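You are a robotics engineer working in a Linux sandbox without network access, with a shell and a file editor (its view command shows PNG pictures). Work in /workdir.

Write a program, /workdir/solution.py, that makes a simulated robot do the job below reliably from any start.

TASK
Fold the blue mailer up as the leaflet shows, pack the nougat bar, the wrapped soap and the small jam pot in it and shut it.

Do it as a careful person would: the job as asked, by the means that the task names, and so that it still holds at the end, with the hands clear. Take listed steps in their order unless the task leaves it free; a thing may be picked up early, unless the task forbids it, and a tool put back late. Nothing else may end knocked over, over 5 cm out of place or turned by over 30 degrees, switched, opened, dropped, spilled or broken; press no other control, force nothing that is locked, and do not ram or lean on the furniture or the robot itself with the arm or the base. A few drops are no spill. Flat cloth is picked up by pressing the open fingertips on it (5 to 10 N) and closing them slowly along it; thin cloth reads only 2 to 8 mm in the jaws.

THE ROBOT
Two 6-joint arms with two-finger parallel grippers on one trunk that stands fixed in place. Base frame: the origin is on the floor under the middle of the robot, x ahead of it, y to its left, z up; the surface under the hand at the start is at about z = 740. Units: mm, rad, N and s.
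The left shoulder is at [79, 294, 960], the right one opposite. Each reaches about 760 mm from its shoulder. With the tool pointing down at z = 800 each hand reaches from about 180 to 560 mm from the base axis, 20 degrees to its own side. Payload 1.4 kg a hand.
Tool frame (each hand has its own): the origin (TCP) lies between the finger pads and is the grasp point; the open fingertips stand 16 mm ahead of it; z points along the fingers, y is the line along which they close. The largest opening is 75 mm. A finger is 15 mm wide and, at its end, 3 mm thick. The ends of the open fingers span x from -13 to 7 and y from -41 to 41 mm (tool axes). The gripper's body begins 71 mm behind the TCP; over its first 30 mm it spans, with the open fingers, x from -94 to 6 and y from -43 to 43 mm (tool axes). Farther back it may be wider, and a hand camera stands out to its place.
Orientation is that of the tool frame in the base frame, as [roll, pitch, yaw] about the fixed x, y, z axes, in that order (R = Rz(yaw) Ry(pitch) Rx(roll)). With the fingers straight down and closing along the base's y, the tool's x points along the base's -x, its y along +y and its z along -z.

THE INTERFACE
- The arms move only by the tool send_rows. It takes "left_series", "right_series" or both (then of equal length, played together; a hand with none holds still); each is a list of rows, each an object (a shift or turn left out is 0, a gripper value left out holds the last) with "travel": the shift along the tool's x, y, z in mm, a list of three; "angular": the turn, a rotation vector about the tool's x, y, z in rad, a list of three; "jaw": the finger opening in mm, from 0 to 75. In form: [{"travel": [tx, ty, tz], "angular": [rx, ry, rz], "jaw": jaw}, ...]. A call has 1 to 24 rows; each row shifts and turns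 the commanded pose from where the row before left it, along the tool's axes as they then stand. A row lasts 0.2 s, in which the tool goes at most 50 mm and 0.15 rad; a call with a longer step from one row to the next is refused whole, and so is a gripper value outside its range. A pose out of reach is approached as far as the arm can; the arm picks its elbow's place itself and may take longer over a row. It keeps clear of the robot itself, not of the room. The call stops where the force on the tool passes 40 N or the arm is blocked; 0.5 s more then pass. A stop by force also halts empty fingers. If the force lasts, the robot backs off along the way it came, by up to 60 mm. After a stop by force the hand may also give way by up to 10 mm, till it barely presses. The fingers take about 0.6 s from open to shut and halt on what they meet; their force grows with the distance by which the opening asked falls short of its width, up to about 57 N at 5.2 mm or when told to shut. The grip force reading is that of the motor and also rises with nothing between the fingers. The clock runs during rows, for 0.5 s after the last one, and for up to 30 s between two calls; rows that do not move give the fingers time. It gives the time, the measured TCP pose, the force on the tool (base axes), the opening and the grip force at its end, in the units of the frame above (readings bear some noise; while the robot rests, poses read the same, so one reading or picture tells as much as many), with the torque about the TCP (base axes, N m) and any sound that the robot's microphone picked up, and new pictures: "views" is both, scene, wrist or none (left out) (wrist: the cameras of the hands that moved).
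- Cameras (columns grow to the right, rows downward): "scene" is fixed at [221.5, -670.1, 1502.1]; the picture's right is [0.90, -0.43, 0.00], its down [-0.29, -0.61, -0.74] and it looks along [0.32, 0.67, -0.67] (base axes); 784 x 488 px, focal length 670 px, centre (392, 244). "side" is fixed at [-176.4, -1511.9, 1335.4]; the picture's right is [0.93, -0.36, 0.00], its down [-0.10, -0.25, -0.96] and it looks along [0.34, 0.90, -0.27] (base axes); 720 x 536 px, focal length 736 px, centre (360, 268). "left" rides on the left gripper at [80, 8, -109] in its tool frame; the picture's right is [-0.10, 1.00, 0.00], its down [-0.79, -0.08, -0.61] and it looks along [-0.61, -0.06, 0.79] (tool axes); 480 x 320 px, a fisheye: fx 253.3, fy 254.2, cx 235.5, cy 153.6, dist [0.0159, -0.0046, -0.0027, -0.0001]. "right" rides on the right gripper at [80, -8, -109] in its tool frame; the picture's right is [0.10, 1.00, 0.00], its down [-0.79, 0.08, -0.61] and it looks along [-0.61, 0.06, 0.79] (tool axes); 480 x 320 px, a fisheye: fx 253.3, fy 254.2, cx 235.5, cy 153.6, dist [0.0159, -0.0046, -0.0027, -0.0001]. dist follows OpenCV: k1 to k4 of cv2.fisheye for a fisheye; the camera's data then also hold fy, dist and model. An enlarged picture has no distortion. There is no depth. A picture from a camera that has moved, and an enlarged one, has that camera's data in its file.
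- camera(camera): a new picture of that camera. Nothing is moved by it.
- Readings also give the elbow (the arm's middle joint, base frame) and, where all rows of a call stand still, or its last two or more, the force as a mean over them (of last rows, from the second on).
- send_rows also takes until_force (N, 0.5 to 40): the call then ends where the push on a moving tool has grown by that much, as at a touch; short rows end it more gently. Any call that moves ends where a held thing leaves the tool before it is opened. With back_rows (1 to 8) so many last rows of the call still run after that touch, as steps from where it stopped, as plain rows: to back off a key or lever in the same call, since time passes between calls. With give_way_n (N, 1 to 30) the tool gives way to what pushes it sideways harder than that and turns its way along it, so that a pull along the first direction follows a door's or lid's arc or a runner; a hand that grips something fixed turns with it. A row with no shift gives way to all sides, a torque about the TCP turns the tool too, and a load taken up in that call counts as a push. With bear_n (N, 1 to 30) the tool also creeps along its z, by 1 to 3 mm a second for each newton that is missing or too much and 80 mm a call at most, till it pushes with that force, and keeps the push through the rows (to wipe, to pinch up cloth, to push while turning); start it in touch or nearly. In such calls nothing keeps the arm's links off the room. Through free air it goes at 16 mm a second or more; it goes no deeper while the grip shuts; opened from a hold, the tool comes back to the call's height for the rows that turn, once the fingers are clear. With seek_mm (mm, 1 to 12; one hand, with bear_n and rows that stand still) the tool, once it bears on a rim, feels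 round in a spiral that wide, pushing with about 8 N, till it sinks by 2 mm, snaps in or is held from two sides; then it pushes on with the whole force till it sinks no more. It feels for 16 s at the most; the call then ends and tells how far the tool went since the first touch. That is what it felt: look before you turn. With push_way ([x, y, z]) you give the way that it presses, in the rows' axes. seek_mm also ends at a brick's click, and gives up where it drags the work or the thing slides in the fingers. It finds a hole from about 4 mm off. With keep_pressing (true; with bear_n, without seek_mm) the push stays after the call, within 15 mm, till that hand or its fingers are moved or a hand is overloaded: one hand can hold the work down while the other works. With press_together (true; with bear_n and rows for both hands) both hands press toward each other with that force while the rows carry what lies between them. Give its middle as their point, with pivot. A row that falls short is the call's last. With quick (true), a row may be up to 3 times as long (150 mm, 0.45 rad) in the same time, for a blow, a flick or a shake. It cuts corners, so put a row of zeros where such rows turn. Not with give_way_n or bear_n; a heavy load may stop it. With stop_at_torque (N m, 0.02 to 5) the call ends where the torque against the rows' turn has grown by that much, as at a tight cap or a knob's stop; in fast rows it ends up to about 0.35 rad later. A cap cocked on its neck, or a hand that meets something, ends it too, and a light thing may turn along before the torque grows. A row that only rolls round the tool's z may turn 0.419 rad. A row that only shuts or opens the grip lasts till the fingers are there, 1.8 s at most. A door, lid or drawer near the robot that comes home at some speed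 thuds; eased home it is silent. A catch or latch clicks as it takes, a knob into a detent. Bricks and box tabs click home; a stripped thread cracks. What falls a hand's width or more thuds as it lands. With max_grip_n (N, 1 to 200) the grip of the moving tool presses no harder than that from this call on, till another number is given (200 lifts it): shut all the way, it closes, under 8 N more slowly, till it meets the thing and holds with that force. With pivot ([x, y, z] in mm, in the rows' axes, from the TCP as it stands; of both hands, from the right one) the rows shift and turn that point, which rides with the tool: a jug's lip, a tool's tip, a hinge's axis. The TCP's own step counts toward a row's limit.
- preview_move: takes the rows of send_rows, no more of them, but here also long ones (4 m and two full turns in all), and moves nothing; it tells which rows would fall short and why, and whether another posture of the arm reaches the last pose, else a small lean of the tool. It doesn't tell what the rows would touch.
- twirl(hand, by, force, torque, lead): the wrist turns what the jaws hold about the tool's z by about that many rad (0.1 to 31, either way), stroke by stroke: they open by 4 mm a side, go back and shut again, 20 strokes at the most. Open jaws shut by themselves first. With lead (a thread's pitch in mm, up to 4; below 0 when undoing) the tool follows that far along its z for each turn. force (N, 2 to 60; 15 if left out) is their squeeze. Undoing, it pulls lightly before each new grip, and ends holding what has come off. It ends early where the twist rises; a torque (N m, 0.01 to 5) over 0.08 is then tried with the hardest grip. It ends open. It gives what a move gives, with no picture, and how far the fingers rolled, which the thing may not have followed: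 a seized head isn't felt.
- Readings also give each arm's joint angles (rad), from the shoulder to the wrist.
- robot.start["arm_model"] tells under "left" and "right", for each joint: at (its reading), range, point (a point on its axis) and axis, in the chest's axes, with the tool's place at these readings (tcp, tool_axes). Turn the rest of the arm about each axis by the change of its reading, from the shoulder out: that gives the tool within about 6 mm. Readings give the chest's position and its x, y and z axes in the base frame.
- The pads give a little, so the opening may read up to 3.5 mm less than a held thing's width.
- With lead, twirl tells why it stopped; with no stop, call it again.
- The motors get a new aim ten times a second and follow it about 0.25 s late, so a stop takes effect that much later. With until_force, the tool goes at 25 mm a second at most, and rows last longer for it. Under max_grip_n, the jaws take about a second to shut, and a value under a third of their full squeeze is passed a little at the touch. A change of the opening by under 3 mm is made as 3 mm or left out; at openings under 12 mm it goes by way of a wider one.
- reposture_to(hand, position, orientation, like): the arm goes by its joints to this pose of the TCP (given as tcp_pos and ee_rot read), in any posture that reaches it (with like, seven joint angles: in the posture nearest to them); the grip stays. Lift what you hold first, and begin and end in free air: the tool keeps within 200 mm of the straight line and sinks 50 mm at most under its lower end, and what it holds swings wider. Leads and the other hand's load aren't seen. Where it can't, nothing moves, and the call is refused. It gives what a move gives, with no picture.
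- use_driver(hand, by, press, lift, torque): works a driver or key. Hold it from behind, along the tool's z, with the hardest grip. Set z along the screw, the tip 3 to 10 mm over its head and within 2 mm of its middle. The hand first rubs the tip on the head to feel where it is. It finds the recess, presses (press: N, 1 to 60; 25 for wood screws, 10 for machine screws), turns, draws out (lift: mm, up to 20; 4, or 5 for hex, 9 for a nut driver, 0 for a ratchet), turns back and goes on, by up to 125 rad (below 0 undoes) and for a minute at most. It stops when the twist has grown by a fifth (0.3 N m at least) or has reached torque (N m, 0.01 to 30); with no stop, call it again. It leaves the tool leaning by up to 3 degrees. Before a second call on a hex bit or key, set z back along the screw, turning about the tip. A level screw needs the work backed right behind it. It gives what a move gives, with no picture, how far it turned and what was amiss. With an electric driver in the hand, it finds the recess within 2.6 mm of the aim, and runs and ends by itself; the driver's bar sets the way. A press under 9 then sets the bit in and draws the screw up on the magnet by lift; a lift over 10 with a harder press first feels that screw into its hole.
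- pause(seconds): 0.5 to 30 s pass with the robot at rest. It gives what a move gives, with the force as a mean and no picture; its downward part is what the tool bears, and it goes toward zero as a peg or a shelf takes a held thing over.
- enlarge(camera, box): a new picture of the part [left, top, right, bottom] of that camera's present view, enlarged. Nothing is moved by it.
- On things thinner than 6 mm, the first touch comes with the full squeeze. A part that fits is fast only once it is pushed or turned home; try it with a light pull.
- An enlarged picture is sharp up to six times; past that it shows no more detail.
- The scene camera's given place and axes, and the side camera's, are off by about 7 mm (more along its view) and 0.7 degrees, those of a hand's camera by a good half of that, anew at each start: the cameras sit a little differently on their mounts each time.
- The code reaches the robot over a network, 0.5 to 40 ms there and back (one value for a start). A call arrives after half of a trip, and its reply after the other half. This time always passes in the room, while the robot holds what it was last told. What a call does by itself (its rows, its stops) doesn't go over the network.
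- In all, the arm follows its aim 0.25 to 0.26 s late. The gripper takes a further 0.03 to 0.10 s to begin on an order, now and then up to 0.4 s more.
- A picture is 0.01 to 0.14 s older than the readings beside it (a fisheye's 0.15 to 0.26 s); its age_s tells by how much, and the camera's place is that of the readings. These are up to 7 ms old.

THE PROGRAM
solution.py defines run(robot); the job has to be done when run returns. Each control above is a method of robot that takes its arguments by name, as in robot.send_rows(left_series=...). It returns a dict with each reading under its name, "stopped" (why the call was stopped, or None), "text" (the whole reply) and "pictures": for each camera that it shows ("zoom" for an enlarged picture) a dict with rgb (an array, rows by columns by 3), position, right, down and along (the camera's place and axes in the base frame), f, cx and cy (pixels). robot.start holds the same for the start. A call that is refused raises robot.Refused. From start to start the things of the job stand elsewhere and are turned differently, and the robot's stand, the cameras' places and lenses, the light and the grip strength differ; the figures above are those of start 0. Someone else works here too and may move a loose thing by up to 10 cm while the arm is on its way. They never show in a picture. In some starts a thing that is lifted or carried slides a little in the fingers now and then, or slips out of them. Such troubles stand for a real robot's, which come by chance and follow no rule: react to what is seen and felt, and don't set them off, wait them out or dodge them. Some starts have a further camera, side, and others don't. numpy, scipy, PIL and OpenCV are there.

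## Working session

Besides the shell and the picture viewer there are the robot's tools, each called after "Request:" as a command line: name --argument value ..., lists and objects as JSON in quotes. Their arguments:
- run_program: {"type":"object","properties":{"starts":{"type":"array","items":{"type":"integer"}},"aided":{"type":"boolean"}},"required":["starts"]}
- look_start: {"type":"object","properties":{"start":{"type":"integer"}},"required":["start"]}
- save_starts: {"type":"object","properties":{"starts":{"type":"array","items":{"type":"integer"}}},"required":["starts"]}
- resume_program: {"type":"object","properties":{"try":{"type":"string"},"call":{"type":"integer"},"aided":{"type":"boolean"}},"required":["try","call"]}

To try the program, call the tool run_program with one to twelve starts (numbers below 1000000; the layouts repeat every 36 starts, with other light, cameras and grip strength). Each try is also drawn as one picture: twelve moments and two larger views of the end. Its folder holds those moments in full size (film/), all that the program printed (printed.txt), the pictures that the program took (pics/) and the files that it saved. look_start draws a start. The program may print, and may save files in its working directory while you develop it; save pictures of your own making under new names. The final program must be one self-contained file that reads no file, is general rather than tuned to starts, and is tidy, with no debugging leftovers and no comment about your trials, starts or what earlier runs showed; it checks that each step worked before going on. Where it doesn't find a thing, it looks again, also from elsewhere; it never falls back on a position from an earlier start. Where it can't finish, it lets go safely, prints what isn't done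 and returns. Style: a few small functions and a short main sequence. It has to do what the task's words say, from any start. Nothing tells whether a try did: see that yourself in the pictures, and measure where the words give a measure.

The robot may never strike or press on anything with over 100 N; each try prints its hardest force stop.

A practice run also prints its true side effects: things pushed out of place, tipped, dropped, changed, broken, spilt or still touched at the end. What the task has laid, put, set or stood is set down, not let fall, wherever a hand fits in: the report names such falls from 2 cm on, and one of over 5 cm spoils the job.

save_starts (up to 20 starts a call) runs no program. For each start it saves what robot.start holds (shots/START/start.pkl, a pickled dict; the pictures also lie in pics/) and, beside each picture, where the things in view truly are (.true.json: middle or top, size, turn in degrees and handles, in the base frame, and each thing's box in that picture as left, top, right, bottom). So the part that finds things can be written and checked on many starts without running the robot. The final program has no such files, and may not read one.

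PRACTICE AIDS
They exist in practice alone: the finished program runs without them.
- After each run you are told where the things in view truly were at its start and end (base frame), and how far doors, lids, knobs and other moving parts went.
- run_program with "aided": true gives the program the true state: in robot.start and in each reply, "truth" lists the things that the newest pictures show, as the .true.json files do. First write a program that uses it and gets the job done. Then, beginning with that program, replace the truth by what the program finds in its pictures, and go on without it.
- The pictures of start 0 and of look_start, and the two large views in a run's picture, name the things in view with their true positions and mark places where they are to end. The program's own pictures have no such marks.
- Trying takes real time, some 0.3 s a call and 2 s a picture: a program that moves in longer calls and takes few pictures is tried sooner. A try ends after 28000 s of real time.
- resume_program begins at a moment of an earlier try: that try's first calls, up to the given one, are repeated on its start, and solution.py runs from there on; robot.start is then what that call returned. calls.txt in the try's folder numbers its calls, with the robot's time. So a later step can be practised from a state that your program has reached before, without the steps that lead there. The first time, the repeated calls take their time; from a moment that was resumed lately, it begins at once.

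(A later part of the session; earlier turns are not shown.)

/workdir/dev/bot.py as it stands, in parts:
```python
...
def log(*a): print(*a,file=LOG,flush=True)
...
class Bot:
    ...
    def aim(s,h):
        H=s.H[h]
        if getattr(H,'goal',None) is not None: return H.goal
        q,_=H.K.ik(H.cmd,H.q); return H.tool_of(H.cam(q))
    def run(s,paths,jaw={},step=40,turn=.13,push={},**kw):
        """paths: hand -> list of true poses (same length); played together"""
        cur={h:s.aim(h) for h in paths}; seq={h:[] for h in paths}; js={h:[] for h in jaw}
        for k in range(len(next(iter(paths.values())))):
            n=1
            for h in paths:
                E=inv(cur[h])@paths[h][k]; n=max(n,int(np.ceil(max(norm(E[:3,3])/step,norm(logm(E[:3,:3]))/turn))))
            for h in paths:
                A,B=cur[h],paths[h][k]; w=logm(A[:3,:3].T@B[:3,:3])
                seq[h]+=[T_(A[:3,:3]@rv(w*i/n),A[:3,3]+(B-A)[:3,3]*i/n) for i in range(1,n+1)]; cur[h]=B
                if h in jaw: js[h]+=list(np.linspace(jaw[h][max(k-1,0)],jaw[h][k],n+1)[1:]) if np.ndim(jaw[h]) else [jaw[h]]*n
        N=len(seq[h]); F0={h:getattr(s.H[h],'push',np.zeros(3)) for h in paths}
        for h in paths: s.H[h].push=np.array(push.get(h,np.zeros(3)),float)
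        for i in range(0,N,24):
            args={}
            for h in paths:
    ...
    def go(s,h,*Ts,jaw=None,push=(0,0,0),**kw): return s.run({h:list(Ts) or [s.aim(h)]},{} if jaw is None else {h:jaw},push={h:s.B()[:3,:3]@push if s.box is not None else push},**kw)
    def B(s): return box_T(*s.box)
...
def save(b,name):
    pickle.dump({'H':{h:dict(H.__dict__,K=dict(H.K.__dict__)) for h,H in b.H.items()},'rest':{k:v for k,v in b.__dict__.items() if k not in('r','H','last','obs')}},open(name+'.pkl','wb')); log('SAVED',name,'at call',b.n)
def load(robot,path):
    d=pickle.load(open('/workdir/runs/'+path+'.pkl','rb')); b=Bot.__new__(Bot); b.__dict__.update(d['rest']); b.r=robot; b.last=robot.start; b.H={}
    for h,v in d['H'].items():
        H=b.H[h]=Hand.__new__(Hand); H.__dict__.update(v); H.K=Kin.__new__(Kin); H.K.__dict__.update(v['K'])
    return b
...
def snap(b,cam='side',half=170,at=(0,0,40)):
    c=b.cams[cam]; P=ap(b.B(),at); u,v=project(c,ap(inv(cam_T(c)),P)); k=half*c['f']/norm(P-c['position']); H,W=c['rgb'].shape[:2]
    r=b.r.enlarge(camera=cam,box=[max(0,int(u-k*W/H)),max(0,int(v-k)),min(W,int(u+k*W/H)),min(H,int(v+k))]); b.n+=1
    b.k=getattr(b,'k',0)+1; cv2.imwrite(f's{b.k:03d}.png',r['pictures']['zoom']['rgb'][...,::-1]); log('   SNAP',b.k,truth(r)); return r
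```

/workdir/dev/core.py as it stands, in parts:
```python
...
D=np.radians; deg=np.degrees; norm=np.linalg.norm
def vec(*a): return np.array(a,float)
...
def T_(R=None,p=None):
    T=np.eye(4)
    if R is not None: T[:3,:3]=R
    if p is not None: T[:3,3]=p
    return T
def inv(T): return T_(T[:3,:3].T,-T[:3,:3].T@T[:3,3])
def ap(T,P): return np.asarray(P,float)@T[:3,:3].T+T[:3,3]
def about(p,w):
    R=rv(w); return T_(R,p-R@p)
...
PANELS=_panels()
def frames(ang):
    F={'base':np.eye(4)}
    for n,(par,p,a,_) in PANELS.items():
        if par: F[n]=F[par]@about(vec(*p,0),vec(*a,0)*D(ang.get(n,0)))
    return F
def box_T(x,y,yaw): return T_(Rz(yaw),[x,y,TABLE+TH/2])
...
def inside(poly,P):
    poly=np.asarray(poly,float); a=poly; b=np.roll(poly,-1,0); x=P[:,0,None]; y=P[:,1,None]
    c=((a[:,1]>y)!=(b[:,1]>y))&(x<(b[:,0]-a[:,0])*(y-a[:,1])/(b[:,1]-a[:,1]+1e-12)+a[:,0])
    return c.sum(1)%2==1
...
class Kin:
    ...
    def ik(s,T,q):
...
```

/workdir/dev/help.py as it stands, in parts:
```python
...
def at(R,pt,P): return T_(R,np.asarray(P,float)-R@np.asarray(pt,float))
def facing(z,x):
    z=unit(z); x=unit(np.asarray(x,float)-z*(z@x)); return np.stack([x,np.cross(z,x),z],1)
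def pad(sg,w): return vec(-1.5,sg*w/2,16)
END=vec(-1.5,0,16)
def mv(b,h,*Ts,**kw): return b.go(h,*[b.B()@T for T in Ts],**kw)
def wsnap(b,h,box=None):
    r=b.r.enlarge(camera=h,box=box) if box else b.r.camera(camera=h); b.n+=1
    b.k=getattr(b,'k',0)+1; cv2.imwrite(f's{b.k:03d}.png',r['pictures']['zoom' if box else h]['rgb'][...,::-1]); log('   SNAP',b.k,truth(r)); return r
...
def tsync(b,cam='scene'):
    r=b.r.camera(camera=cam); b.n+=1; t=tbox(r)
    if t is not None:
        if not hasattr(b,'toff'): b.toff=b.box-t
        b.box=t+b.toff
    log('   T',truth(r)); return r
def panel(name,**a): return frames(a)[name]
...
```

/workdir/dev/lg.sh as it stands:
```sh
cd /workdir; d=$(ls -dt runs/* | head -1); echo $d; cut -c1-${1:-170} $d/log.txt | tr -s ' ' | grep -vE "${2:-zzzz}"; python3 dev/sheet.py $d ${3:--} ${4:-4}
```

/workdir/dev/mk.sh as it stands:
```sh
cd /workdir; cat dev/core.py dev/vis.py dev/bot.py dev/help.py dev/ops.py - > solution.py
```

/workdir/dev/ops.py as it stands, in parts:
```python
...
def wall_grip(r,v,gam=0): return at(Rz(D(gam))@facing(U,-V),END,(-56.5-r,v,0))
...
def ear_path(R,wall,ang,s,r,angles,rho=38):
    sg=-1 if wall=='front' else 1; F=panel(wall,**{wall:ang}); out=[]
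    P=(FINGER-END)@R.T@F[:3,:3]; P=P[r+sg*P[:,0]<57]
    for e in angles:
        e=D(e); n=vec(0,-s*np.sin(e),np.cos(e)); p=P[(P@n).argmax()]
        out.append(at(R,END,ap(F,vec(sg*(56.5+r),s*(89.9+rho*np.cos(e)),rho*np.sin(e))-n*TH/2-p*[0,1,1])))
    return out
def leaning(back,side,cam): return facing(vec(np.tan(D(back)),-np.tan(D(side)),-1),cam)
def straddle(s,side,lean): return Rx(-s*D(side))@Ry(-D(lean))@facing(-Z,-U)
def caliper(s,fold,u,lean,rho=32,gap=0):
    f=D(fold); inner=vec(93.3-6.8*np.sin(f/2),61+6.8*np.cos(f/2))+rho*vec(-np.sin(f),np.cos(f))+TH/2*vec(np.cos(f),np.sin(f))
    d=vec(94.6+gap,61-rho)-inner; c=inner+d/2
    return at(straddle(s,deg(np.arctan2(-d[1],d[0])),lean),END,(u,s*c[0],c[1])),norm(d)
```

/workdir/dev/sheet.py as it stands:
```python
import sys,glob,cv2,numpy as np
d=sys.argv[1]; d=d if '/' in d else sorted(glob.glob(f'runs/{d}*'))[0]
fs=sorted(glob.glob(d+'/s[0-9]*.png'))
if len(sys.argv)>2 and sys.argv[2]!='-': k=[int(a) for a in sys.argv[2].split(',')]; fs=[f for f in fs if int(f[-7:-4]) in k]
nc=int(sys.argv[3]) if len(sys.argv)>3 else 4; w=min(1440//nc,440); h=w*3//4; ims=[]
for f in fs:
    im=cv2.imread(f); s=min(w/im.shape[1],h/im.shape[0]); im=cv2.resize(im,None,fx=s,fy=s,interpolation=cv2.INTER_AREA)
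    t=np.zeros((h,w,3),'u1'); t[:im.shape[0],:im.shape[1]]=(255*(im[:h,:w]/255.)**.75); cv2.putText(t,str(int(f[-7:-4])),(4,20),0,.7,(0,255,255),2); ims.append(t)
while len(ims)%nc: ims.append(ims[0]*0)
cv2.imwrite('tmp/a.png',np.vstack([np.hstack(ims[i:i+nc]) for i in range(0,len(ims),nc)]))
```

```bash
cd /workdir; sh dev/lg.sh 210
```

```text
runs/031_start1
 T rfe=-3 fw=90 low=1 lfe=87 lwt=1 l=-2 rbe=-1 blue m[435.0, -182.0, 741.0] yaw-117.0 tilt0
110 l 170.8 to [ 33.9 172.7 152.1] err [2.8 0.4 3.4] F [ 7.3 0.6 -0.5] w 0.0 | rfe=-3 fw=90 rbe=-1 bw=64 lfe=87 liw=1 blue m[435.0, -182.0, 741.0] yaw-117.0 tilt0
111 r 172.1 to [-108. -65.6 33.6] err [ 6.9 2.5 -1.2] F [3.8 0.9 0.4] w 2.4 | rfe=-3 fw=88 tf=-1 rbe=-1 bw=64 l=-2 lfe=87 blue m[383.0, -145.0, 741.0] yaw-99.0 tilt0
 T rfe=-3 fw=88 tf=-1 rbe=-1 bw=64 l=-2 lfe=87 blue m[383.0, -145.0, 741.0] yaw-99.0 tilt0
[ 385.2 -143.8 -0.2]
113 r 172.9 to [-65.6 -57.1 33.6] err [ 6.5 -1. -1.8] F [ 0.9 0.9 14.4] w 2.4 | rfe=-3 fw=88 tf=-1 rbe=-1 bw=64 l=-2 lfe=87 blue m[382.0, -144.0, 742.0] yaw-98.0 tilt0
114 l 174.8 to [110.5 83.4 0.5] err [64.5 20.3 33.6] F [ 7.3 13.1 5.9] w 0.0 | llw=-6 rfe=-3 fw=93 l=-13 tf=-1 rbe=-1 bw=30 blue m[354.0, -149.0, 741.0] yaw-101.0 tilt0
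115 l 178.6 to [52.9 49.1 26.1] err [85.3 32.9 44.4] F [12.6 18.7 11.1] w 0.0 | llw=6 rfe=-3 fw=93 l=-10 tf=-1 rbe=-1 bw=41 blue m[335.0, -160.0, 741.0] yaw-102.0 tilt0
 SNAP 11 llw=6 rfe=-3 fw=93 l=-10 tf=-1 rbe=-1 bw=41 blue m[335.0, -160.0, 741.0] yaw-102.0 tilt0
117 l 180.0 to [ 30.6 70.1 101.6] err [49. 18.7 21.8] F [ 4.2 11.3 8.6] w 0.0 | llw=17 rfe=-3 fw=93 l=1 rbe=-1 tf=-1 bw=64 blue m[335.0, -160.0, 741.0] yaw-102.0 tilt0
 SNAP 12 llw=17 rfe=-3 fw=93 l=1 rbe=-1 tf=-1 bw=64 blue m[335.0, -160.0, 741.0] yaw-102.0 tilt0
 SNAP 13 llw=17 rfe=-3 fw=93 l=1 rbe=-1 tf=-1 bw=64 blue m[335.0, -160.0, 741.0] yaw-102.0 tilt0
 T llw=17 rfe=-3 fw=93 l=1 rbe=-1 tf=-1 bw=64 blue m[335.0, -160.0, 741.0] yaw-102.0 tilt0
SAVED ears at call 120
121 l 184.3 to [-13.4 244.7 11. ] err [ 6.9 -1.8 -1.1] F [-2.8 0.3 3.1] w 0.0 | 
121 r 184.3 to [-65.6 -61.3 37.8] err [8.4 0.8 0.1] F [1.9 2.2 4.3] w 2.2 | rfe=-3 liw=1 fw=88 lwt=1 row=2 rwt=4 rbe=-1 bw=66 blue m[333.0, -158.0, 755.0] yaw-100.0 tilt6
 SNAP 14 rfe=-3 liw=1 fw=88 lwt=1 row=2 rwt=4 rbe=-1 bw=66 blue m[333.0, -158.0, 755.0] yaw-100.0 tilt6
123 l 185.3 to [-13.4 204.7 11. ] err [ 6.4 -0.7 -2.2] F [-2.9 1.9 3.4] w 0.0 | liw=1 rfe=-3 lwt=1 fw=88 low=1 row=2 rwt=3 lfe=87 rbe=-1 bw=66 blue m[332.0, -160.0, 754.0] yaw-100.0 tilt5
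```

View /workdir/tmp/a.png

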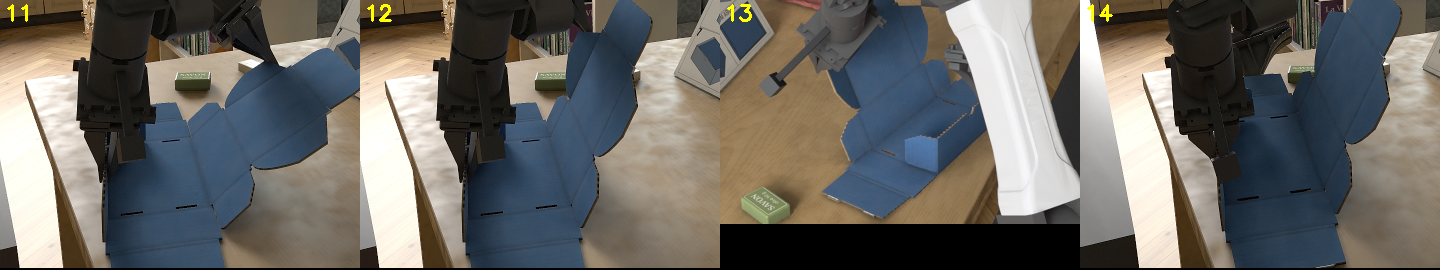

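```bash
cd /workdir; python3 - <<'E'
s=open('dev/bot.py').read()
s=s.replace("""            n=1
            for h in paths:
                E=inv(cur[h])@paths[h][k]; n=max(n,""","""            n=2 if k==0 and any(norm(getattr(s.H[h],'push',0)-np.array(push.get(h,0)))>1 for h in paths) else 1
            for h in paths:
                E=inv(cur[h])@paths[h][k]; n=max(n,""").replace("turn=.13","turn=.12")
open('dev/bot.py','w').write(s)
E
cat > dev/chk.py <<'E'
for f in('core','help','ops'): exec(open(f'/workdir/dev/{f}.py').read())
from scipy.spatial import ConvexHull
_st=pickle.load(open('/workdir/shots/1/start.pkl','rb')); KS={h:Kin(_st,h) for h in('left','right')}
def _box(x,y,z): return np.array([(a,b,c) for a in x for b in y for c in z],float)
def parts(w):
    P={}
    for sg in(1,-1):
        P['f+' if sg>0 else 'f-']=np.array([(x,sg*(w/2+y),z) for z,t,xs in((16,3,(5,-8)),(-11,7,(7,-30)),(-30,10,(8,-50))) for x in xs for y in(0,t)])
        P['g+' if sg>0 else 'g-']=np.array([(x,sg*(w/2+y),z) for z,t,xs in((-30,10,(8,-50)),(-50,18,(10,-90)),(-55,18,(10,-90))) for x in xs for y in(0,t)])
    P['body']=_box((-100,10),(-45,45),(-55,-85)); P['cyl']=_box((-76,-12),(-32,32),(-85,-200)); P['cam']=_box((70,100),(-22,22),(-97,-127))
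    P['bar']=np.array([(x,y,z+k) for x,z in((0,-85),(85,-112)) for y in(-14,14) for k in(-5,5)],float)
    return P
_G={}
for n,(_,_,_,poly) in PANELS.items():
    p=np.array(poly,float); g=np.stack(np.meshgrid(np.arange(p[:,0].min(),p[:,0].max(),4),np.arange(p[:,1].min(),p[:,1].max(),4)),-1).reshape(-1,2)
    g=np.vstack([g[inside(p,g)]]+[np.linspace(a,b,int(norm(b-a)/2)+2) for a,b in zip(p,np.roll(p,-1,0))]); _G[n]=np.c_[g,0*g[:,0]]
def near(T,w,ang,lim=8,table=True):
    F=frames(ang); out={}
    for pn,P in parts(w).items():
        eq=ConvexHull(P).equations
        for n in PANELS:
            d=(ap(inv(T)@F[n],_G[n])@eq[:,:3].T+eq[:,3]).max(1).min()-TH/2
            if d<lim: out[pn+':'+n]=round(d)
        d=ap(T,P)[:,2].min()+TH/2
        if table and d<lim: out[pn+':table']=round(d)
    return out
def reach(h,T):
    K=KS[h]; d=T[:2,3]-K.pt[0][:2]; best=None
    for q in(vec(-np.arctan2(d[1],d[0]),1,1.2,.5,1.57,0),K.q0):
        q,e=K.ik(T,q)
        if best is None or e<best[1]: best=q,e
    q,e=best; m=np.minimum(q-K.lim[:,0],K.lim[:,1]-q); return f'e{e:.0f}' if e>1 else f'q{m.argmin()+1}:{m.min():.2f}'
E
cat >> dev/ops.py <<'E'
def rod(s,az,pitch):
    a,p=D(az),D(pitch); return facing(vec(np.sin(a)*np.cos(p),-s*np.cos(a)*np.cos(p),-np.sin(p)),vec(-np.cos(a),-s*np.sin(a),0))
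E
python3 - <<'E'
exec(open('/workdir/dev/chk.py').read())
for az,p,r in((35,35,16),(45,35,18),(25,30,18)):
  print(az,p)
  es=[-35,0,30,60,90,120,150,168]
  for e,T in zip(es,ear_path(rod(1,az,p),'back',66,1,r,es)):
    print(e,ap(T,END),near(T,0,dict(front=90,back=66,fearL=87,bearL=max(e,0))),reach('left',box_T(380,-140,D(-8))@T),reach('left',box_T(425,-250,D(-35))@T))
E
```

```text
35 35
-35 [122.7  84.7 -12. ] {'f+:table': -13, 'g+:bearL': 6, 'g+:table': 7, 'f-:table': -11, 'g-:bearL': 5, 'body:bearL': -7, 'body:outerL': 0, 'body:topL': 2, 'body:innerL': 2, 'body:wingL': -1, 'body:table': -7, 'cam:fearL': 7, 'bar:bearL': 4} q6:0.88 e107
0 [103.8 104.5  -3.5] {'f+:bearL': 4, 'f+:table': -5, 'g+:bearL': -5, 'f-:bearL': 4, 'f-:table': -2, 'g-:bearL': -8, 'body:bearL': 5, 'body:outerL': 7, 'body:topL': 3, 'body:innerL': -1, 'body:table': 2} q6:0.90 e90
30 [ 86.3 100.    4.3] {'f+:bearL': 4, 'f+:table': 3, 'g+:bearL': 0, 'f-:bearL': 3, 'f-:table': 6, 'g-:bearL': -4, 'body:bearL': 2, 'body:outerL': 7, 'body:topL': 5, 'body:innerL': 5} q6:0.88 e73
60 [ 38.  115.1  25.7] {'f+:bearL': 1, 'f-:bearL': 1} q6:0.88 e23
90 [32.8 96.3 28.1] {'f+:bearL': 2, 'f-:bearL': 1} q6:0.84 e19
120 [36.9 77.1 26.2] {'f+:bearL': 1, 'f-:bearL': 1} q6:0.81 e19
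150 [40.3 55.3 24.7] {'f+:fearL': 8, 'f+:bearL': 1, 'g+:fearL': 2, 'f-:bearL': 1, 'body:wingL': 1} q6:0.78 e23
168 [50.3 50.7 20.3] {'f+:back': 7, 'f+:bearL': 0, 'g+:fearL': 7, 'f-:back': 7, 'f-:bearL': 0, 'body:fearL': 7, 'body:wingL': -5} q6:0.78 e33
45 35
-35 [128.2  91.8 -12.2] {'f+:table': -13, 'g+:bearL': 5, 'g+:table': 7, 'f-:table': -11, 'g-:bearL': 5, 'body:bearL': -11, 'body:outerL': -4, 'body:topL': -1, 'body:innerL': 2, 'body:wingL': 0, 'body:table': -7, 'cam:fearL': -4, 'bar:bearL': 4} q6:0.74 e88
0 [108.5  99.4  -3.5] {'f+:bearL': 4, 'f+:table': -5, 'g+:bearL': -9, 'f-:bearL': 5, 'f-:table': -2, 'g-:bearL': -8, 'body:bearL': 0, 'body:outerL': -1, 'body:topL': -1, 'body:innerL': -1, 'body:wingL': 5, 'body:table': 2, 'cam:fearL': 1} q6:0.74 e68
30 [ 90.1 105.4   4.7] {'f+:bearL': 4, 'f+:table': 4, 'g+:bearL': -2, 'f-:bearL': 3, 'f-:table': 6, 'g-:bearL': -6, 'body:bearL': 2, 'body:outerL': 5, 'body:topL': 5, 'body:innerL': 5} q6:0.74 e44
60 [77.  92.  10.6] {'f+:back': 1, 'f+:bearL': 2, 'g+:bearL': 3, 'f-:back': 0, 'f-:bearL': 1, 'g-:bearL': 0, 'body:bearL': 2, 'cam:front': 6, 'cam:fearL': 8} q6:0.71 e31
90 [32.8 97.  30.2] {'f+:bearL': 2, 'f-:bearL': 1} q6:0.69 q2:0.67
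120 [36.9 77.8 28.4] {'f+:fearL': 7, 'f+:bearL': 1, 'g+:fearL': 8, 'f-:bearL': 0} q6:0.67 q2:0.63
150 [41.5 54.2 26.4] {'f+:bearL': 1, 'g+:fearL': 0, 'f-:bearL': 1, 'body:fearL': 2} q6:0.64 q3:0.53
168 [51.5 49.6 21.9] {'f+:back': 8, 'f+:bearL': 1, 'g+:fearL': 2, 'f-:back': 7, 'f-:bearL': 1, 'body:fearL': -2, 'body:wingL': 4} q6:0.64 e4
25 30
-35 [116.8  77.3  -7.1] {'f+:table': -8, 'g+:bearL': 6, 'f-:table': -6, 'g-:bearL': 4, 'body:bearL': -2, 'body:outerL': 8, 'body:innerL': 4, 'body:wingL': 0, 'body:table': -9, 'bar:bearL': 6} q5:0.85 e123
0 [100.8  96.6  -0. ] {'f+:bearL': 5, 'f+:table': -1, 'g+:bearL': -4, 'f-:bearL': 4, 'f-:table': 1, 'g-:bearL': -7, 'body:bearL': 3, 'body:outerL': 7, 'body:topL': 2, 'body:innerL': -2, 'body:table': -2} q5:0.83 e109
30 [83.3 92.2  7.8] {'f+:back': 8, 'f+:bearL': 4, 'f+:table': 6, 'g+:bearL': 2, 'f-:back': 7, 'f-:bearL': 3, 'g-:bearL': -2, 'body:bearL': 2, 'body:outerL': 7, 'body:topL': 2, 'body:innerL': 2, 'body:table': 6} q5:0.85 e93
60 [ 39.7 114.1  27.2] {'f+:bearL': 2, 'f-:bearL': 1} q5:0.83 e55
90 [34.5 95.3 29.5] {'f+:bearL': 2, 'f-:bearL': 1} q5:0.87 e48
120 [28.7 70.6 32.1] {'f+:bearL': 1, 'f-:bearL': 0} q6:0.91 e39
150 [41.  56.2 26.6] {'f+:bearL': 0, 'f-:bearL': 0, 'body:wingL': -6} q6:0.90 e51
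168 [ 35.4 -19.2  29.1] {'f+:bearL': 2, 'g+:back': -5, 'g+:lid': -6, 'g+:bearL': -7, 'g+:wingL': 5, 'f-:bearL': 5, 'g-:back': 1, 'g-:lid': -5, 'g-:bearL': 5, 'g-:wingL': 6, 'body:back': -12, 'body:lid': -10, 'body:fearL': 5, 'body:bearL': -12, 'body:wingL': -11, 'bar:front': 8} q6:0.79 e44
```

```bash
cd /workdir; cat >> dev/chk.py <<'E'
def pushed(T,w,ang,name,e0):
    eqs=[ConvexHull(P).equations for P in parts(w).values()]
    for e in np.arange(e0,181,2):
        Q=ap(inv(T)@frames({**ang,name:e})[name],_G[name])
        if min((Q@eq[:,:3].T+eq[:,3]).max(1).min() for eq in eqs)>TH/2: return e
    return 999
E
python3 - <<'E'
exec(open('/workdir/dev/chk.py').read())
for bw in(60,72):
  e=0
  for az,p,P in((20,30,(100,175,24)),(20,30,(92,122,20)),(25,30,(70,124,20)),(30,32,(48,122,23)),(35,35,(34,108,26)),(40,35,(30,85,28)),(42,35,(36,62,27)),(42,35,(46,53,24)),(42,35,(54,50,21))):
    T=at(rod(1,az,p),END,P); A=dict(front=90,back=bw,fearL=87); e=pushed(T,0,A,'bearL',e)
    print(P,e,near(T,0,dict(A,bearL=e),6),reach('left',box_T(380,-140,D(-8))@T),reach('left',box_T(425,-200,D(-35))@T))
E
```

```text
(100, 175, 24) 0 {} q5:0.65 e118
(92, 122, 20) 6 {'f+:bearL': 2, 'f-:bearL': 0} q5:0.72 e100
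(70, 124, 20) 26 {'f+:bearL': 2, 'f-:bearL': 0} q5:0.80 e65
(48, 122, 23) 46 {'f+:bearL': 2, 'f-:bearL': 1} q5:0.91 e26
(34, 108, 26) 74 {'f+:bearL': 2, 'f-:bearL': 1} q6:0.86 q3:0.53
(30, 85, 28) 106 {'f+:bearL': 2, 'f-:bearL': 1} q6:0.74 q2:0.76
(36, 62, 27) 136 {'f+:fearL': 3, 'f+:bearL': 1, 'g+:fearL': 0, 'f-:bearL': 1} q6:0.69 q2:0.77
(46, 53, 24) 156 {'f+:bearL': 1, 'g+:fearL': 1, 'f-:bearL': 1, 'body:fearL': 2} q6:0.68 q2:0.71
(54, 50, 21) 170 {'f+:bearL': 1, 'g+:fearL': 2, 'f-:bearL': 1, 'body:fearL': 1, 'body:wingL': 6} q6:0.68 q2:0.64
(100, 175, 24) 0 {} q5:0.65 e118
(92, 122, 20) 0 {'f+:bearL': 3, 'f-:bearL': 3} q5:0.72 e100
(70, 124, 20) 20 {'f+:bearL': 2, 'f-:bearL': 1} q5:0.80 e65
(48, 122, 23) 42 {'f+:bearL': 2, 'f-:bearL': 1} q5:0.91 e26
(34, 108, 26) 70 {'f+:bearL': 1, 'f-:bearL': 0} q6:0.86 q3:0.53
(30, 85, 28) 108 {'f+:bearL': 2, 'f-:bearL': 0} q6:0.74 q2:0.76
(36, 62, 27) 140 {'f+:fearL': 3, 'f+:bearL': 2, 'g+:fearL': 0, 'f-:bearL': 0} q6:0.69 q2:0.77
(46, 53, 24) 162 {'f+:bearL': 1, 'g+:fearL': 1, 'f-:bearL': 0, 'body:fearL': 2, 'body:wingL': 0} q6:0.68 q2:0.71
(54, 50, 21) 176 {'f+:back': 3, 'f+:bearL': 1, 'g+:fearL': 2, 'f-:back': 3, 'f-:bearL': 0, 'body:fearL': 1, 'body:wingL': -4} q6:0.68 q2:0.64
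```

```bash
cd /workdir; cat >> dev/ops.py <<'E'
def back_ear(s): return [at(rod(s,az,p),END,vec(*P)*[1,s,1]) for az,p,P in((20,30,(100,175,24)),(20,30,(92,122,20)),(25,30,(70,124,20)),(30,32,(48,122,23)),(35,35,(34,108,26)),(42,38,(30,85,28)),(45,40,(36,62,27)),(45,40,(46,53,24)),(45,40,(56,50,21)))]
E
sh dev/mk.sh <<'E'
def run(robot):
    b=load(robot,'030_start1/ears'); tsync(b)
    G=inv(b.B())@b.aim('right'); N=vec(372,-140,D(-8)); b.go('left',T_(None,[-40,80,60])@b.aim('left'))
    b.go('right',*[box_T(*(b.box+(N-b.box)*k))@G for k in(.25,.5,.75,1)],step=20); b.box=N; tsync(b); log(b.box)
    b.G=inv(b.B())@b.aim('right'); mv(b,'right',b.G,push=-10*Z)
    P=back_ear(1)
    mv(b,'left',T_(None,[-30,40,90])@P[0],P[0],P[1],jaw=0); snap(b,'scene')
    mv(b,'left',*P[2:],step=15); snap(b)
    mv(b,'left',P[-3],T_(None,[-10,10,70])@P[-3]); snap(b,'scene'); tsync(b); save(b,'ears')
    s=1; u=-12; lean=15; R=straddle(s,45,lean); tip=lambda v,z,w=0,R=R:at(R,pad(-s,w),(u,s*v,z))
    roll=about(vec(0,-s*93,0),U*s*D(7))
    b.run({'left':[b.B()@tip(245,110),b.B()@tip(245,12)],'right':[b.B()@b.G,b.B()@roll@b.G]})
    mv(b,'left',tip(205,12)); mv(b,'right',b.G,push=-10*Z); snap(b,'scene')
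    mv(b,'left',tip(198,35),tip(180,62),tip(150,85),step=20); snap(b)
    T,w=caliper(s,75,u,lean); R=T[:3,:3]
    mv(b,'left',tip(120,86,w,R),tip(95,84,w,R),jaw=[w,w],step=15); snap(b)
    mv(b,'left',T,step=15); snap(b); save(b,'roll')
    for fs in((90,105,120),(135,150)):
        Ts,ws=zip(*[caliper(s,f,u,lean) for f in fs]); mv(b,'left',*Ts,jaw=ws); snap(b)
    snap(b,'scene'); wsnap(b,'right')
E
```

```text
(no output)
```

Request:
resume_program --try "030_start1" --call 108 --aided true

```text
start 1: the program ran to its end; ended at 197 s after 29 calls; force stops 0; side effects: gift mailer front is still touched; gift mailer left side is still touched; gift mailer left inner is still touched; picture: runs/032_start1/film.png
truly, at the start (base frame, mm): blue mailer middle [357.0, -116.0, 741.0], turned -90.0 degrees; nougat bar middle [606.0, 113.0, 748.0], turned 103.0 degrees; blue mailer inside top [361.0, -116.0, 743.0], turned -90.0 degrees; wrapped soap middle [484.0, 109.0, 750.0], turned -23.0 degrees; small jam pot middle [332.0, 160.0, 755.0], turned -97.0 degrees; blue mailer front wall middle [270.0, -116.0, 741.0], turned to 0.0 degrees (shut 90.0, open 0.0); blue mailer right front ear middle [271.0, -231.0, 741.0], turned to -0.0 degrees (shut 90.0, open 0.0); blue mailer right outer wall middle [356.0, -240.0, 741.0], turned to -0.0 degrees (shut 90.0, open 0.0); blue mailer left front ear middle [272.0, -1.0, 741.0], turned to -0.0 degrees (shut 90.0, open 0.0); blue mailer back wall middle [444.0, -117.0, 741.0], turned to -0.0 degrees (shut 90.0, open 0.0); blue mailer left outer wall middle [358.0, 8.0, 741.0], turned to -0.0 degrees (shut 90.0, open 0.0); blue mailer right wall top middle [356.0, -274.0, 741.0], turned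 to 0.0 degrees (shut 90.0, open 0.0); blue mailer right back ear middle [442.0, -232.0, 741.0], turned to 0.0 degrees (shut 90.0, open 0.0); blue mailer left wall top middle [358.0, 42.0, 741.0], turned to 0.0 degrees (shut 90.0, open 0.0); blue mailer right inner wall middle [356.0, -307.0, 741.0], turned to 0.0 degrees (shut 90.0, open 0.0); blue mailer left back ear middle [443.0, -2.0, 741.0], turned to 0.0 degrees (shut 90.0, open 0.0)
truly, at the end (base frame, mm): blue mailer middle [370.0, -151.0, 741.0], turned -97.0 degrees; nougat bar middle [606.0, 113.0, 748.0], turned 103.0 degrees; blue mailer inside top [374.0, -152.0, 743.0], turned -97.0 degrees; wrapped soap middle [482.0, 110.0, 750.0], turned -23.0 degrees; small jam pot middle [332.0, 160.0, 755.0], turned -97.0 degrees; blue mailer left wall top middle [381.0, -60.0, 806.0], turned to 16.4 degrees (shut 90.0, open 0.0); blue mailer left inner wall middle [378.0, -87.0, 794.0], turned to 103.2 degrees (shut 90.0, open 0.0); blue mailer left outer wall middle [381.0, -59.0, 772.0], turned to 90.0 degrees (shut 90.0, open 0.0); blue mailer left front ear middle [350.0, -58.0, 771.0], turned to 89.6 degrees (shut 90.0, open 0.0); blue mailer right front ear middle [298.0, -258.0, 771.0], turned to -3.3 degrees (shut 90.0, open 0.0); blue mailer left back ear middle [431.0, -69.0, 779.0], turned to 90.3 degrees (shut 90.0, open 0.0); blue mailer front wall middle [313.0, -144.0, 772.0], turned to 89.8 degrees (shut 90.0, open 0.0); blue mailer right outer wall middle [354.0, -274.0, 742.0], turned to 0.8 degrees (shut 90.0, open 0.0); blue mailer back wall middle [442.0, -160.0, 768.0], turned to 58.0 degrees (shut 90.0, open 0.0); blue mailer right wall top middle [350.0, -308.0, 742.0], turned to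 1.3 degrees (shut 90.0, open 0.0); blue mailer left lid wing middle [502.0, -63.0, 839.0], turned to 0.0 degrees (shut 90.0, open 0.0)
truly, parts that move: blue mailer front wall turns from 90 (shut) to 0 (open) degrees: 0 at the start, 0 to 90.1 on the way, 89.8 at the end; blue mailer right front ear turns from 90 (shut) to 0 (open) degrees: -0 at the start, -3.3 to -0 on the way, -3.3 at the end; blue mailer right outer wall turns from 90 (shut) to 0 (open) degrees: -0 at the start, -0 to 2.6 on the way, 0.8 at the end; blue mailer left front ear turns from 90 (shut) to 0 (open) degrees: -0 at the start, -0 to 99.3 on the way, 89.6 at the end; blue mailer back wall turns from 90 (shut) to 0 (open) degrees: -0 at the start, -0 to 64.3 on the way, 58 at the end; blue mailer left outer wall turns from 90 (shut) to 0 (open) degrees: -0 at the start, -0 to 90.7 on the way, 90 at the end; blue mailer right wall top turns from 90 (shut) to 0 (open) degrees: 0 at the start, 0 to 2.1 on the way, 1.3 at the end; blue mailer right back ear turns from 90 (shut) to 0 (open) degrees: 0 at the start, -1.4 to 0 on the way, -1.4 at the end
```

```bash
cd /workdir; sh dev/lg.sh 210
```

```text
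runs/032_start1
 T rfe=-3 fw=90 low=1 lfe=87 lwt=1 l=-2 rbe=-1 blue m[435.0, -182.0, 741.0] yaw-117.0 tilt0
110 l 170.7 to [-10.8 172.1 152.1] err [ 2.4 -0.1 2.1] F [ 7.9 1. -0.2] w 0.0 | rfe=-3 fw=90 rbe=-1 bw=64 lfe=87 liw=1 lwt=1 blue m[435.0, -182.0, 741.0] yaw-117.0 tilt0
111 r 172.3 to [-110.6 -67. 33.6] err [ 7. 2. -0.9] F [ 3.7 -0.1 2. ] w 2.4 | rfe=-3 fw=88 rbe=-1 bw=64 tf=-1 lfe=87 blue m[380.0, -145.0, 741.0] yaw-99.0 tilt0
 T rfe=-3 fw=88 rbe=-1 bw=64 tf=-1 lfe=87 blue m[380.0, -145.0, 741.0] yaw-99.0 tilt0
[ 382.2 -143.8 -0.2]
113 r 173.3 to [-65.6 -57.1 33.6] err [ 6.4 -0.8 -1.8] F [ 2.8 -2.6 14.7] w 2.4 | rfe=-3 fw=88 rbe=-1 bw=64 tf=-1 lfe=87 blue m[379.0, -145.0, 741.0] yaw-98.0 tilt0
115 l 179.4 to [ 90.6 121.5 21.2] err [ 5.9 -2.4 3.9] F [-3.2 1.1 3.4] w 0.0 | rfe=-3 fw=88 lwt=1 liw=1 bw=64 lfe=87 blue m[379.0, -145.0, 741.0] yaw-98.0 tilt0
 SNAP 11 rfe=-3 fw=88 lwt=1 liw=1 bw=64 lfe=87 blue m[379.0, -145.0, 741.0] yaw-98.0 tilt0
117 l 182.5 to [54.9 48.9 22.2] err [ 4. -1.7 2.5] F [-4.7 2.5 3. ] w 0.0 | lbe=172 rfe=-3 bw=50 fw=88 lfe=87 l=-2 lwt=1 blue m[379.0, -145.0, 741.0] yaw-98.0 tilt0
 SNAP 12 lbe=172 rfe=-3 bw=50 fw=88 lfe=87 l=-2 lwt=1 blue m[379.0, -145.0, 741.0] yaw-98.0 tilt0
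119 l 183.7 to [24.9 70.9 98.2] err [ 5.2 -1.1 1. ] F [ 3.7 -2.2 -4. ] w 0.0 | rfe=-3 fw=88 lbe=90 lfe=87 bw=56 l=-2 lwt=1 blue m[379.0, -145.0, 741.0] yaw-98.0 tilt0
 SNAP 13 rfe=-3 fw=88 lbe=89 lfe=87 bw=56 l=-2 lwt=1 blue m[379.0, -145.0, 741.0] yaw-98.0 tilt0
 T rfe=-3 fw=88 lbe=89 lfe=87 bw=56 l=-2 lwt=1 blue m[379.0, -145.0, 741.0] yaw-98.0 tilt0
SAVED ears at call 121
122 l 186.2 to [-13.4 244.7 13. ] err [ 6.8 -2. 0.4] F [-1.6 -0.7 2.8] w 0.0 | 
122 r 186.2 to [-65.6 -61.3 37.8] err [ 4.2 -0.2 -0.2] F [1. 3. 4.4] w 2.4 | rfe=-3 liw=1 fw=89 lwt=1 row=3 rwt=2 rbe=-1 bw=56 lfe=87 blue m[373.0, -144.0, 751.0] yaw-96.0 tilt5
123 l 187.1 to [-13.4 204.7 13. ] err [ 7.9 1.2 -1.7] F [-1.7 2.7 2.5] w 0.0 | liw=1 rfe=-3 fw=89 lwt=1 row=3 low=3 rwt=1 lfe=87 rbe=-1 lbe=88 blue m[370.0, -151.0, 748.0] yaw-97.0 tilt4
124 r 188.0 to [-65.6 -57.1 33.6] err [ 0.9 -7.9 -1.8] F [-0.1 -8.3 18.4] w 2.4 | liw=4 rfe=-3 fw=90 lwt=4 row=1 low=8 rwt=1 lfe=87 lbe=88 rbe=-1 bw=56 blue m[370.0, -151.0, 742.0] yaw-97.0 tilt0
 SNAP 14 liw=4 rfe=-3 fw=90 lwt=4 row=1 low=8 rwt=1 lfe=87 lbe=88 rbe=-1 bw=56 blue m[370.0, -151.0, 742.0] yaw-97.0 tilt0
126 l 189.8 to [-13.4 149.7 86. ] err [ 5.9 1.4 -2.2] F [ 0.1 1.3 -2.7] w 0.0 | liw=7 rfe=-3 lwt=8 fw=90 low=48 row=1 lfe=87 lbe=88 rwt=1 rbe=-1 blue m[370.0, -151.0, 741.0] yaw-97.0 tilt0
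 SNAP 15 liw=7 rfe=-3 lwt=8 fw=90 low=48 row=1 lfe=87 lbe=88 rwt=1 rbe=-1 blue m[370.0, -151.0, 741.0] yaw-97.0 tilt0
128 l 191.5 to [-13.4 112.7 61.6] err [ 4.9 -0.7 0.4] F [-0.7 1.4 2.8] w 59.3 | lwt=5 liw=4 low=85 rfe=-3 fw=90 lfe=89 lbe=88 row=1 rwt=1 rbe=-1 blue m[370.0, -151.0, 741.0] yaw-97.0 tilt0
 SNAP 16 lwt=5 liw=4 low=85 rfe=-3 fw=90 lfe=89 lbe=88 row=1 rwt=1 rbe=-1 blue m[370.0, -151.0, 741.0] yaw-97.0 tilt0
130 l 192.7 to [-13.4 76.3 53.5] err [6. 0.1 2.3] F [-3.2 4.2 3.4] w 59.3 | lwt=51 low=91 liw=12 lfe=94 rfe=-3 lbe=97 fw=90 row=1 rwt=1 bw=57 blue m[370.0, -151.0, 741.0] yaw-97.0 tilt0
 SNAP 17 lwt=51 low=91 liw=12 lfe=94 rfe=-3 lbe=97 fw=90 row=1 rwt=1 bw=57 blue m[370.0, -151.0, 741.0] yaw-97.0 tilt0
SAVED roll at call 131
 TEXT ['stopped in row 6 (left hand): the held thing left the tool; the commanded pose is now the measured one']
132 l 194.9 to [-13.4 76.6 40.2] err [ 7.1 -5.5 10.3] F [-0.3 2.6 0.9] w 40.6 stopped in row 6 (left hand): the held thing left the tool; the commanded pose is now the measured one | lwt=28 liw=77 low=91 l
 SNAP 18 lwt=28 liw=77 low=91 lfe=99 lbe=93 rfe=-3 fw=90 row=1 bw=57 rwt=1 blue m[370.0, -151.0, 741.0] yaw-97.0 tilt0
134 l 196.9 to [-13.4 82. 33.2] err [ 5.9 -7.1 14.9] F [-4. 8.2 22.7] w 28.3 | lwt=16 liw=103 low=90 lfe=90 rfe=-3 lbe=90 fw=90 row=1 bw=58 rwt=1 blue m[370.0, -151.0, 741.0] yaw-97.0 tilt0
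 SNAP 19 lwt=16 liw=103 low=90 lfe=90 rfe=-3 lbe=90 fw=90 row=1 bw=58 rwt=1 blue m[370.0, -151.0, 741.0] yaw-97.0 tilt0
 SNAP 20 lwt=16 liw=103 low=90 lfe=90 rfe=-3 lbe=90 fw=90 row=1 bw=58 rwt=1 blue m[370.0, -151.0, 741.0] yaw-97.0 tilt0
 SNAP 21 lwt=16 liw=103 low=90 lfe=90 rfe=-3 lbe=90 fw=90 row=1 bw=58 rwt=1 blue m[370.0, -151.0, 741.0] yaw-97.0 tilt0
```

View /workdir/tmp/a.png

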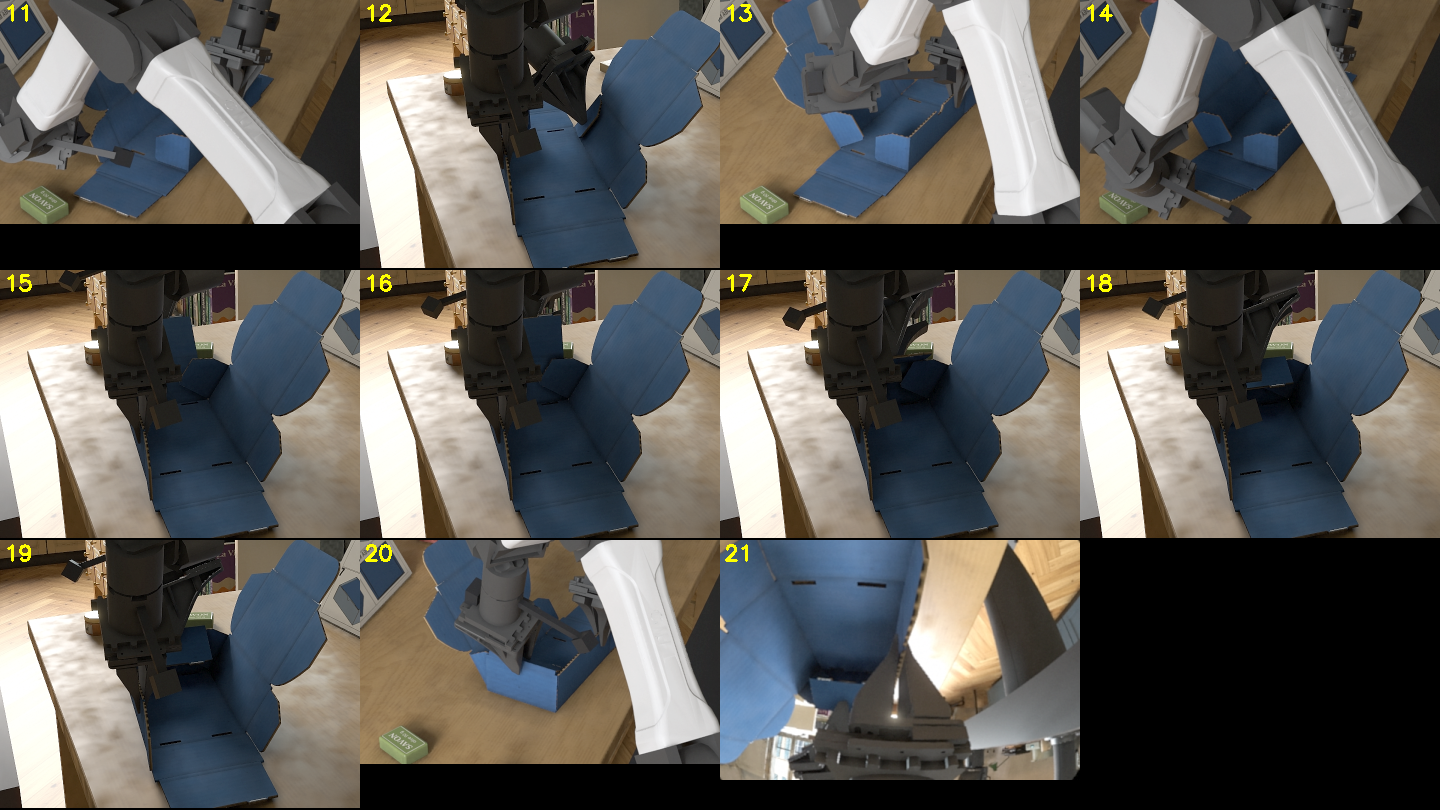

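```bash
cd /workdir
cat >> dev/ops.py <<'E'
def notch(s,pitch=12,depth=17): return [at(rod(s,20,pitch),END,(u,s*(89.9-depth),z+1)) for u,z in((38,95),(38,62),(30,60),(20,56),(10,51),(0,46))]
E
python3 - <<'E'
exec(open('/workdir/dev/chk.py').read())
for T,bw in zip(notch(1),(58,58,66,76,88,90)): print(ap(T,END),near(T,0,dict(front=90,back=bw,fearL=88,bearL=88),7))
for W in((400,-280,10),(385,-280,5),(412,-280,10),(412,-260,10)):
    B=box_T(W[0],W[1],D(W[2])); print(W)
    print(' L notch',[reach('left',B@T) for T in notch(1)])
    print(' L back',[reach('left',B@T) for T in back_ear(1)])
    print(' L front',[reach('left',B@T) for T in ear_path(leaning(10,40,V),'front',90,1,35,[-25,0,45,90,135,168])])
    print(' R back',[reach('right',B@T) for T in back_ear(-1)])
    print(' R front',[reach('right',B@T) for T in ear_path(leaning(10,-40,-V),'front',90,-1,35,[-25,0,45,90,135,168])])
    print(' R chain',[reach('right',B@at(straddle(-1,45,15),END,(-12,-v,z))) for v,z in((245,110),(245,10),(150,85))],[reach('right',B@caliper(-1,f,-12,15)[0]) for f in(75,130,180)])
    print(' R wall',reach('right',B@panel('front',front=90)@wall_grip(33,-55,25)))
e=0
for az,p,P in((20,30,(76,175,24)),(20,30,(70,125,24)),(25,30,(54,128,24)),(30,32,(36,122,25)),(38,35,(22,106,27)),(45,38,(18,85,28)),(50,38,(28,62,28)),(50,38,(40,53,28)),(50,38,(47,50,28))):
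    T=at(rod(1,az,p),END,P); A=dict(front=90,back=90); e=pushed(T,0,A,'bearL',e); print(P,e,near(T,0,dict(A,bearL=e),7))
E
```

```text
[38.  72.9 96. ] {}
[38.  72.9 63. ] {'f+:bearL': -4, 'f-:bearL': 0}
[30.  72.9 61. ] {'f+:bearL': -4, 'f-:bearL': 0}
[20.  72.9 57. ] {'f+:bearL': -4, 'f-:bearL': -1}
[10.  72.9 52. ] {'f+:fearL': 4, 'f+:bearL': -3, 'f-:bearL': -1}
[ 0.  72.9 47. ] {'f+:fearL': -4, 'f+:bearL': -3, 'f-:fearL': 0, 'f-:bearL': 0}
(400, -280, 10)
 L notch ['q4:0.51', 'q4:0.45', 'q4:0.43', 'q4:0.40', 'q4:0.37', 'q4:0.35']
 L back ['q6:0.74', 'q6:0.69', 'q6:0.61', 'q6:0.53', 'q6:0.44', 'q6:0.31', 'q6:0.25', 'q6:0.26', 'q6:0.27']
 L front ['q2:1.25', 'q2:1.24', 'q2:1.27', 'q2:1.18', 'q2:1.09', 'q2:1.07']
 R back ['e67', 'e37', 'e7', 'q4:0.35', 'q5:0.59', 'q5:0.63', 'q5:0.67', 'q5:0.68', 'q5:0.69']
 R front ['e93', 'e88', 'e86', 'e66', 'e54', 'e54']
 R chain ['e104', 'e102', 'q4:0.09'] ['q4:0.33', 'q4:0.86', 'q3:0.98']
 R wall q6:0.01
(385, -280, 5)
 L notch ['q4:0.54', 'q4:0.47', 'q4:0.45', 'q4:0.42', 'q4:0.39', 'q4:0.36']
 L back ['q6:0.81', 'q6:0.74', 'q6:0.66', 'q6:0.59', 'q6:0.50', 'q6:0.38', 'q6:0.32', 'q6:0.32', 'q6:0.33']
 L front ['q2:1.28', 'q2:1.27', 'q2:1.29', 'q2:1.20', 'q2:1.11', 'q2:1.10']
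 R back ['e54', 'e10', 'q4:0.29', 'q4:0.54', 'q5:0.58', 'q5:0.63', 'q5:0.68', 'q5:0.69', 'q5:0.70']
 R front ['e83', 'e77', 'e76', 'e54', 'e39', 'e39']
 R chain ['e115', 'e33', 'q4:0.24'] ['q4:0.47', 'q4:0.96', 'q3:0.88']
 R wall q6:0.09
(412, -280, 10)
 L notch ['q6:0.54', 'q4:0.48', 'q4:0.46', 'q4:0.43', 'q4:0.40', 'q4:0.38']
 L back ['q6:0.75', 'q6:0.70', 'q6:0.62', 'q6:0.54', 'q6:0.45', 'q6:0.33', 'q6:0.27', 'q6:0.28', 'q6:0.29']
 L front ['q2:1.23', 'q2:1.23', 'q2:1.25', 'q2:1.16', 'q2:1.06', 'q2:1.05']
 R back ['e73', 'e42', 'e9', 'q4:0.32', 'q5:0.59', 'q5:0.63', 'q5:0.68', 'q5:0.68', 'q5:0.69']
 R front ['e89', 'e84', 'e82', 'e63', 'e50', 'e51']
 R chain ['e104', 'e95', 'q4:0.06'] ['q4:0.31', 'q4:0.84', 'q3:1.04']
 R wall q6:0.02
(412, -260, 10)
 L notch ['q4:0.50', 'q4:0.43', 'q4:0.41', 'q4:0.38', 'q4:0.35', 'q4:0.32']
 L back ['q6:0.78', 'q6:0.72', 'q6:0.64', 'q6:0.56', 'q6:0.47', 'q6:0.34', 'q6:0.28', 'q6:0.29', 'q6:0.30']
 L front ['q2:1.28', 'q2:1.28', 'q2:1.30', 'q2:1.21', 'q2:1.13', 'q2:1.12']
 R back ['e64', 'e28', 'q4:0.09', 'q4:0.45', 'q5:0.58', 'q5:0.63', 'q5:0.69', 'q5:0.69', 'q5:0.70']
 R front ['e77', 'e72', 'e71', 'e51', 'e38', 'e37']
 R chain ['e88', 'e24', 'q4:0.15'] ['q4:0.39', 'q4:0.89', 'q3:1.02']
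 R wall q6:0.08
(76, 175, 24) 0 {}
(70, 125, 24) 4 {'f+:bearL': 0, 'f-:bearL': 0}
(54, 128, 24) 22 {'f+:bearL': 2, 'f-:bearL': 1}
(36, 122, 25) 44 {'f+:bearL': 0, 'f-:bearL': 0}
(22, 106, 27) 76 {'f+:bearL': 1, 'f-:bearL': 0}
(18, 85, 28) 106 {'f+:bearL': 1, 'f-:bearL': 1, 'body:fearL': -1}
(28, 62, 28) 138 {'f+:bearL': 1, 'f-:bearL': 0, 'body:fearL': -4, 'body:wingL': 2}
(40, 53, 28) 164 {'f+:bearL': 2, 'f-:back': 6, 'f-:bearL': 1, 'body:fearL': 3, 'body:wingL': -8}
(47, 50, 28) 176 {'f+:back': 3, 'f+:bearL': 1, 'f-:back': 1, 'f-:bearL': 0, 'f-:wingL': 6, 'g-:wingL': 4, 'body:wingL': -13}
```

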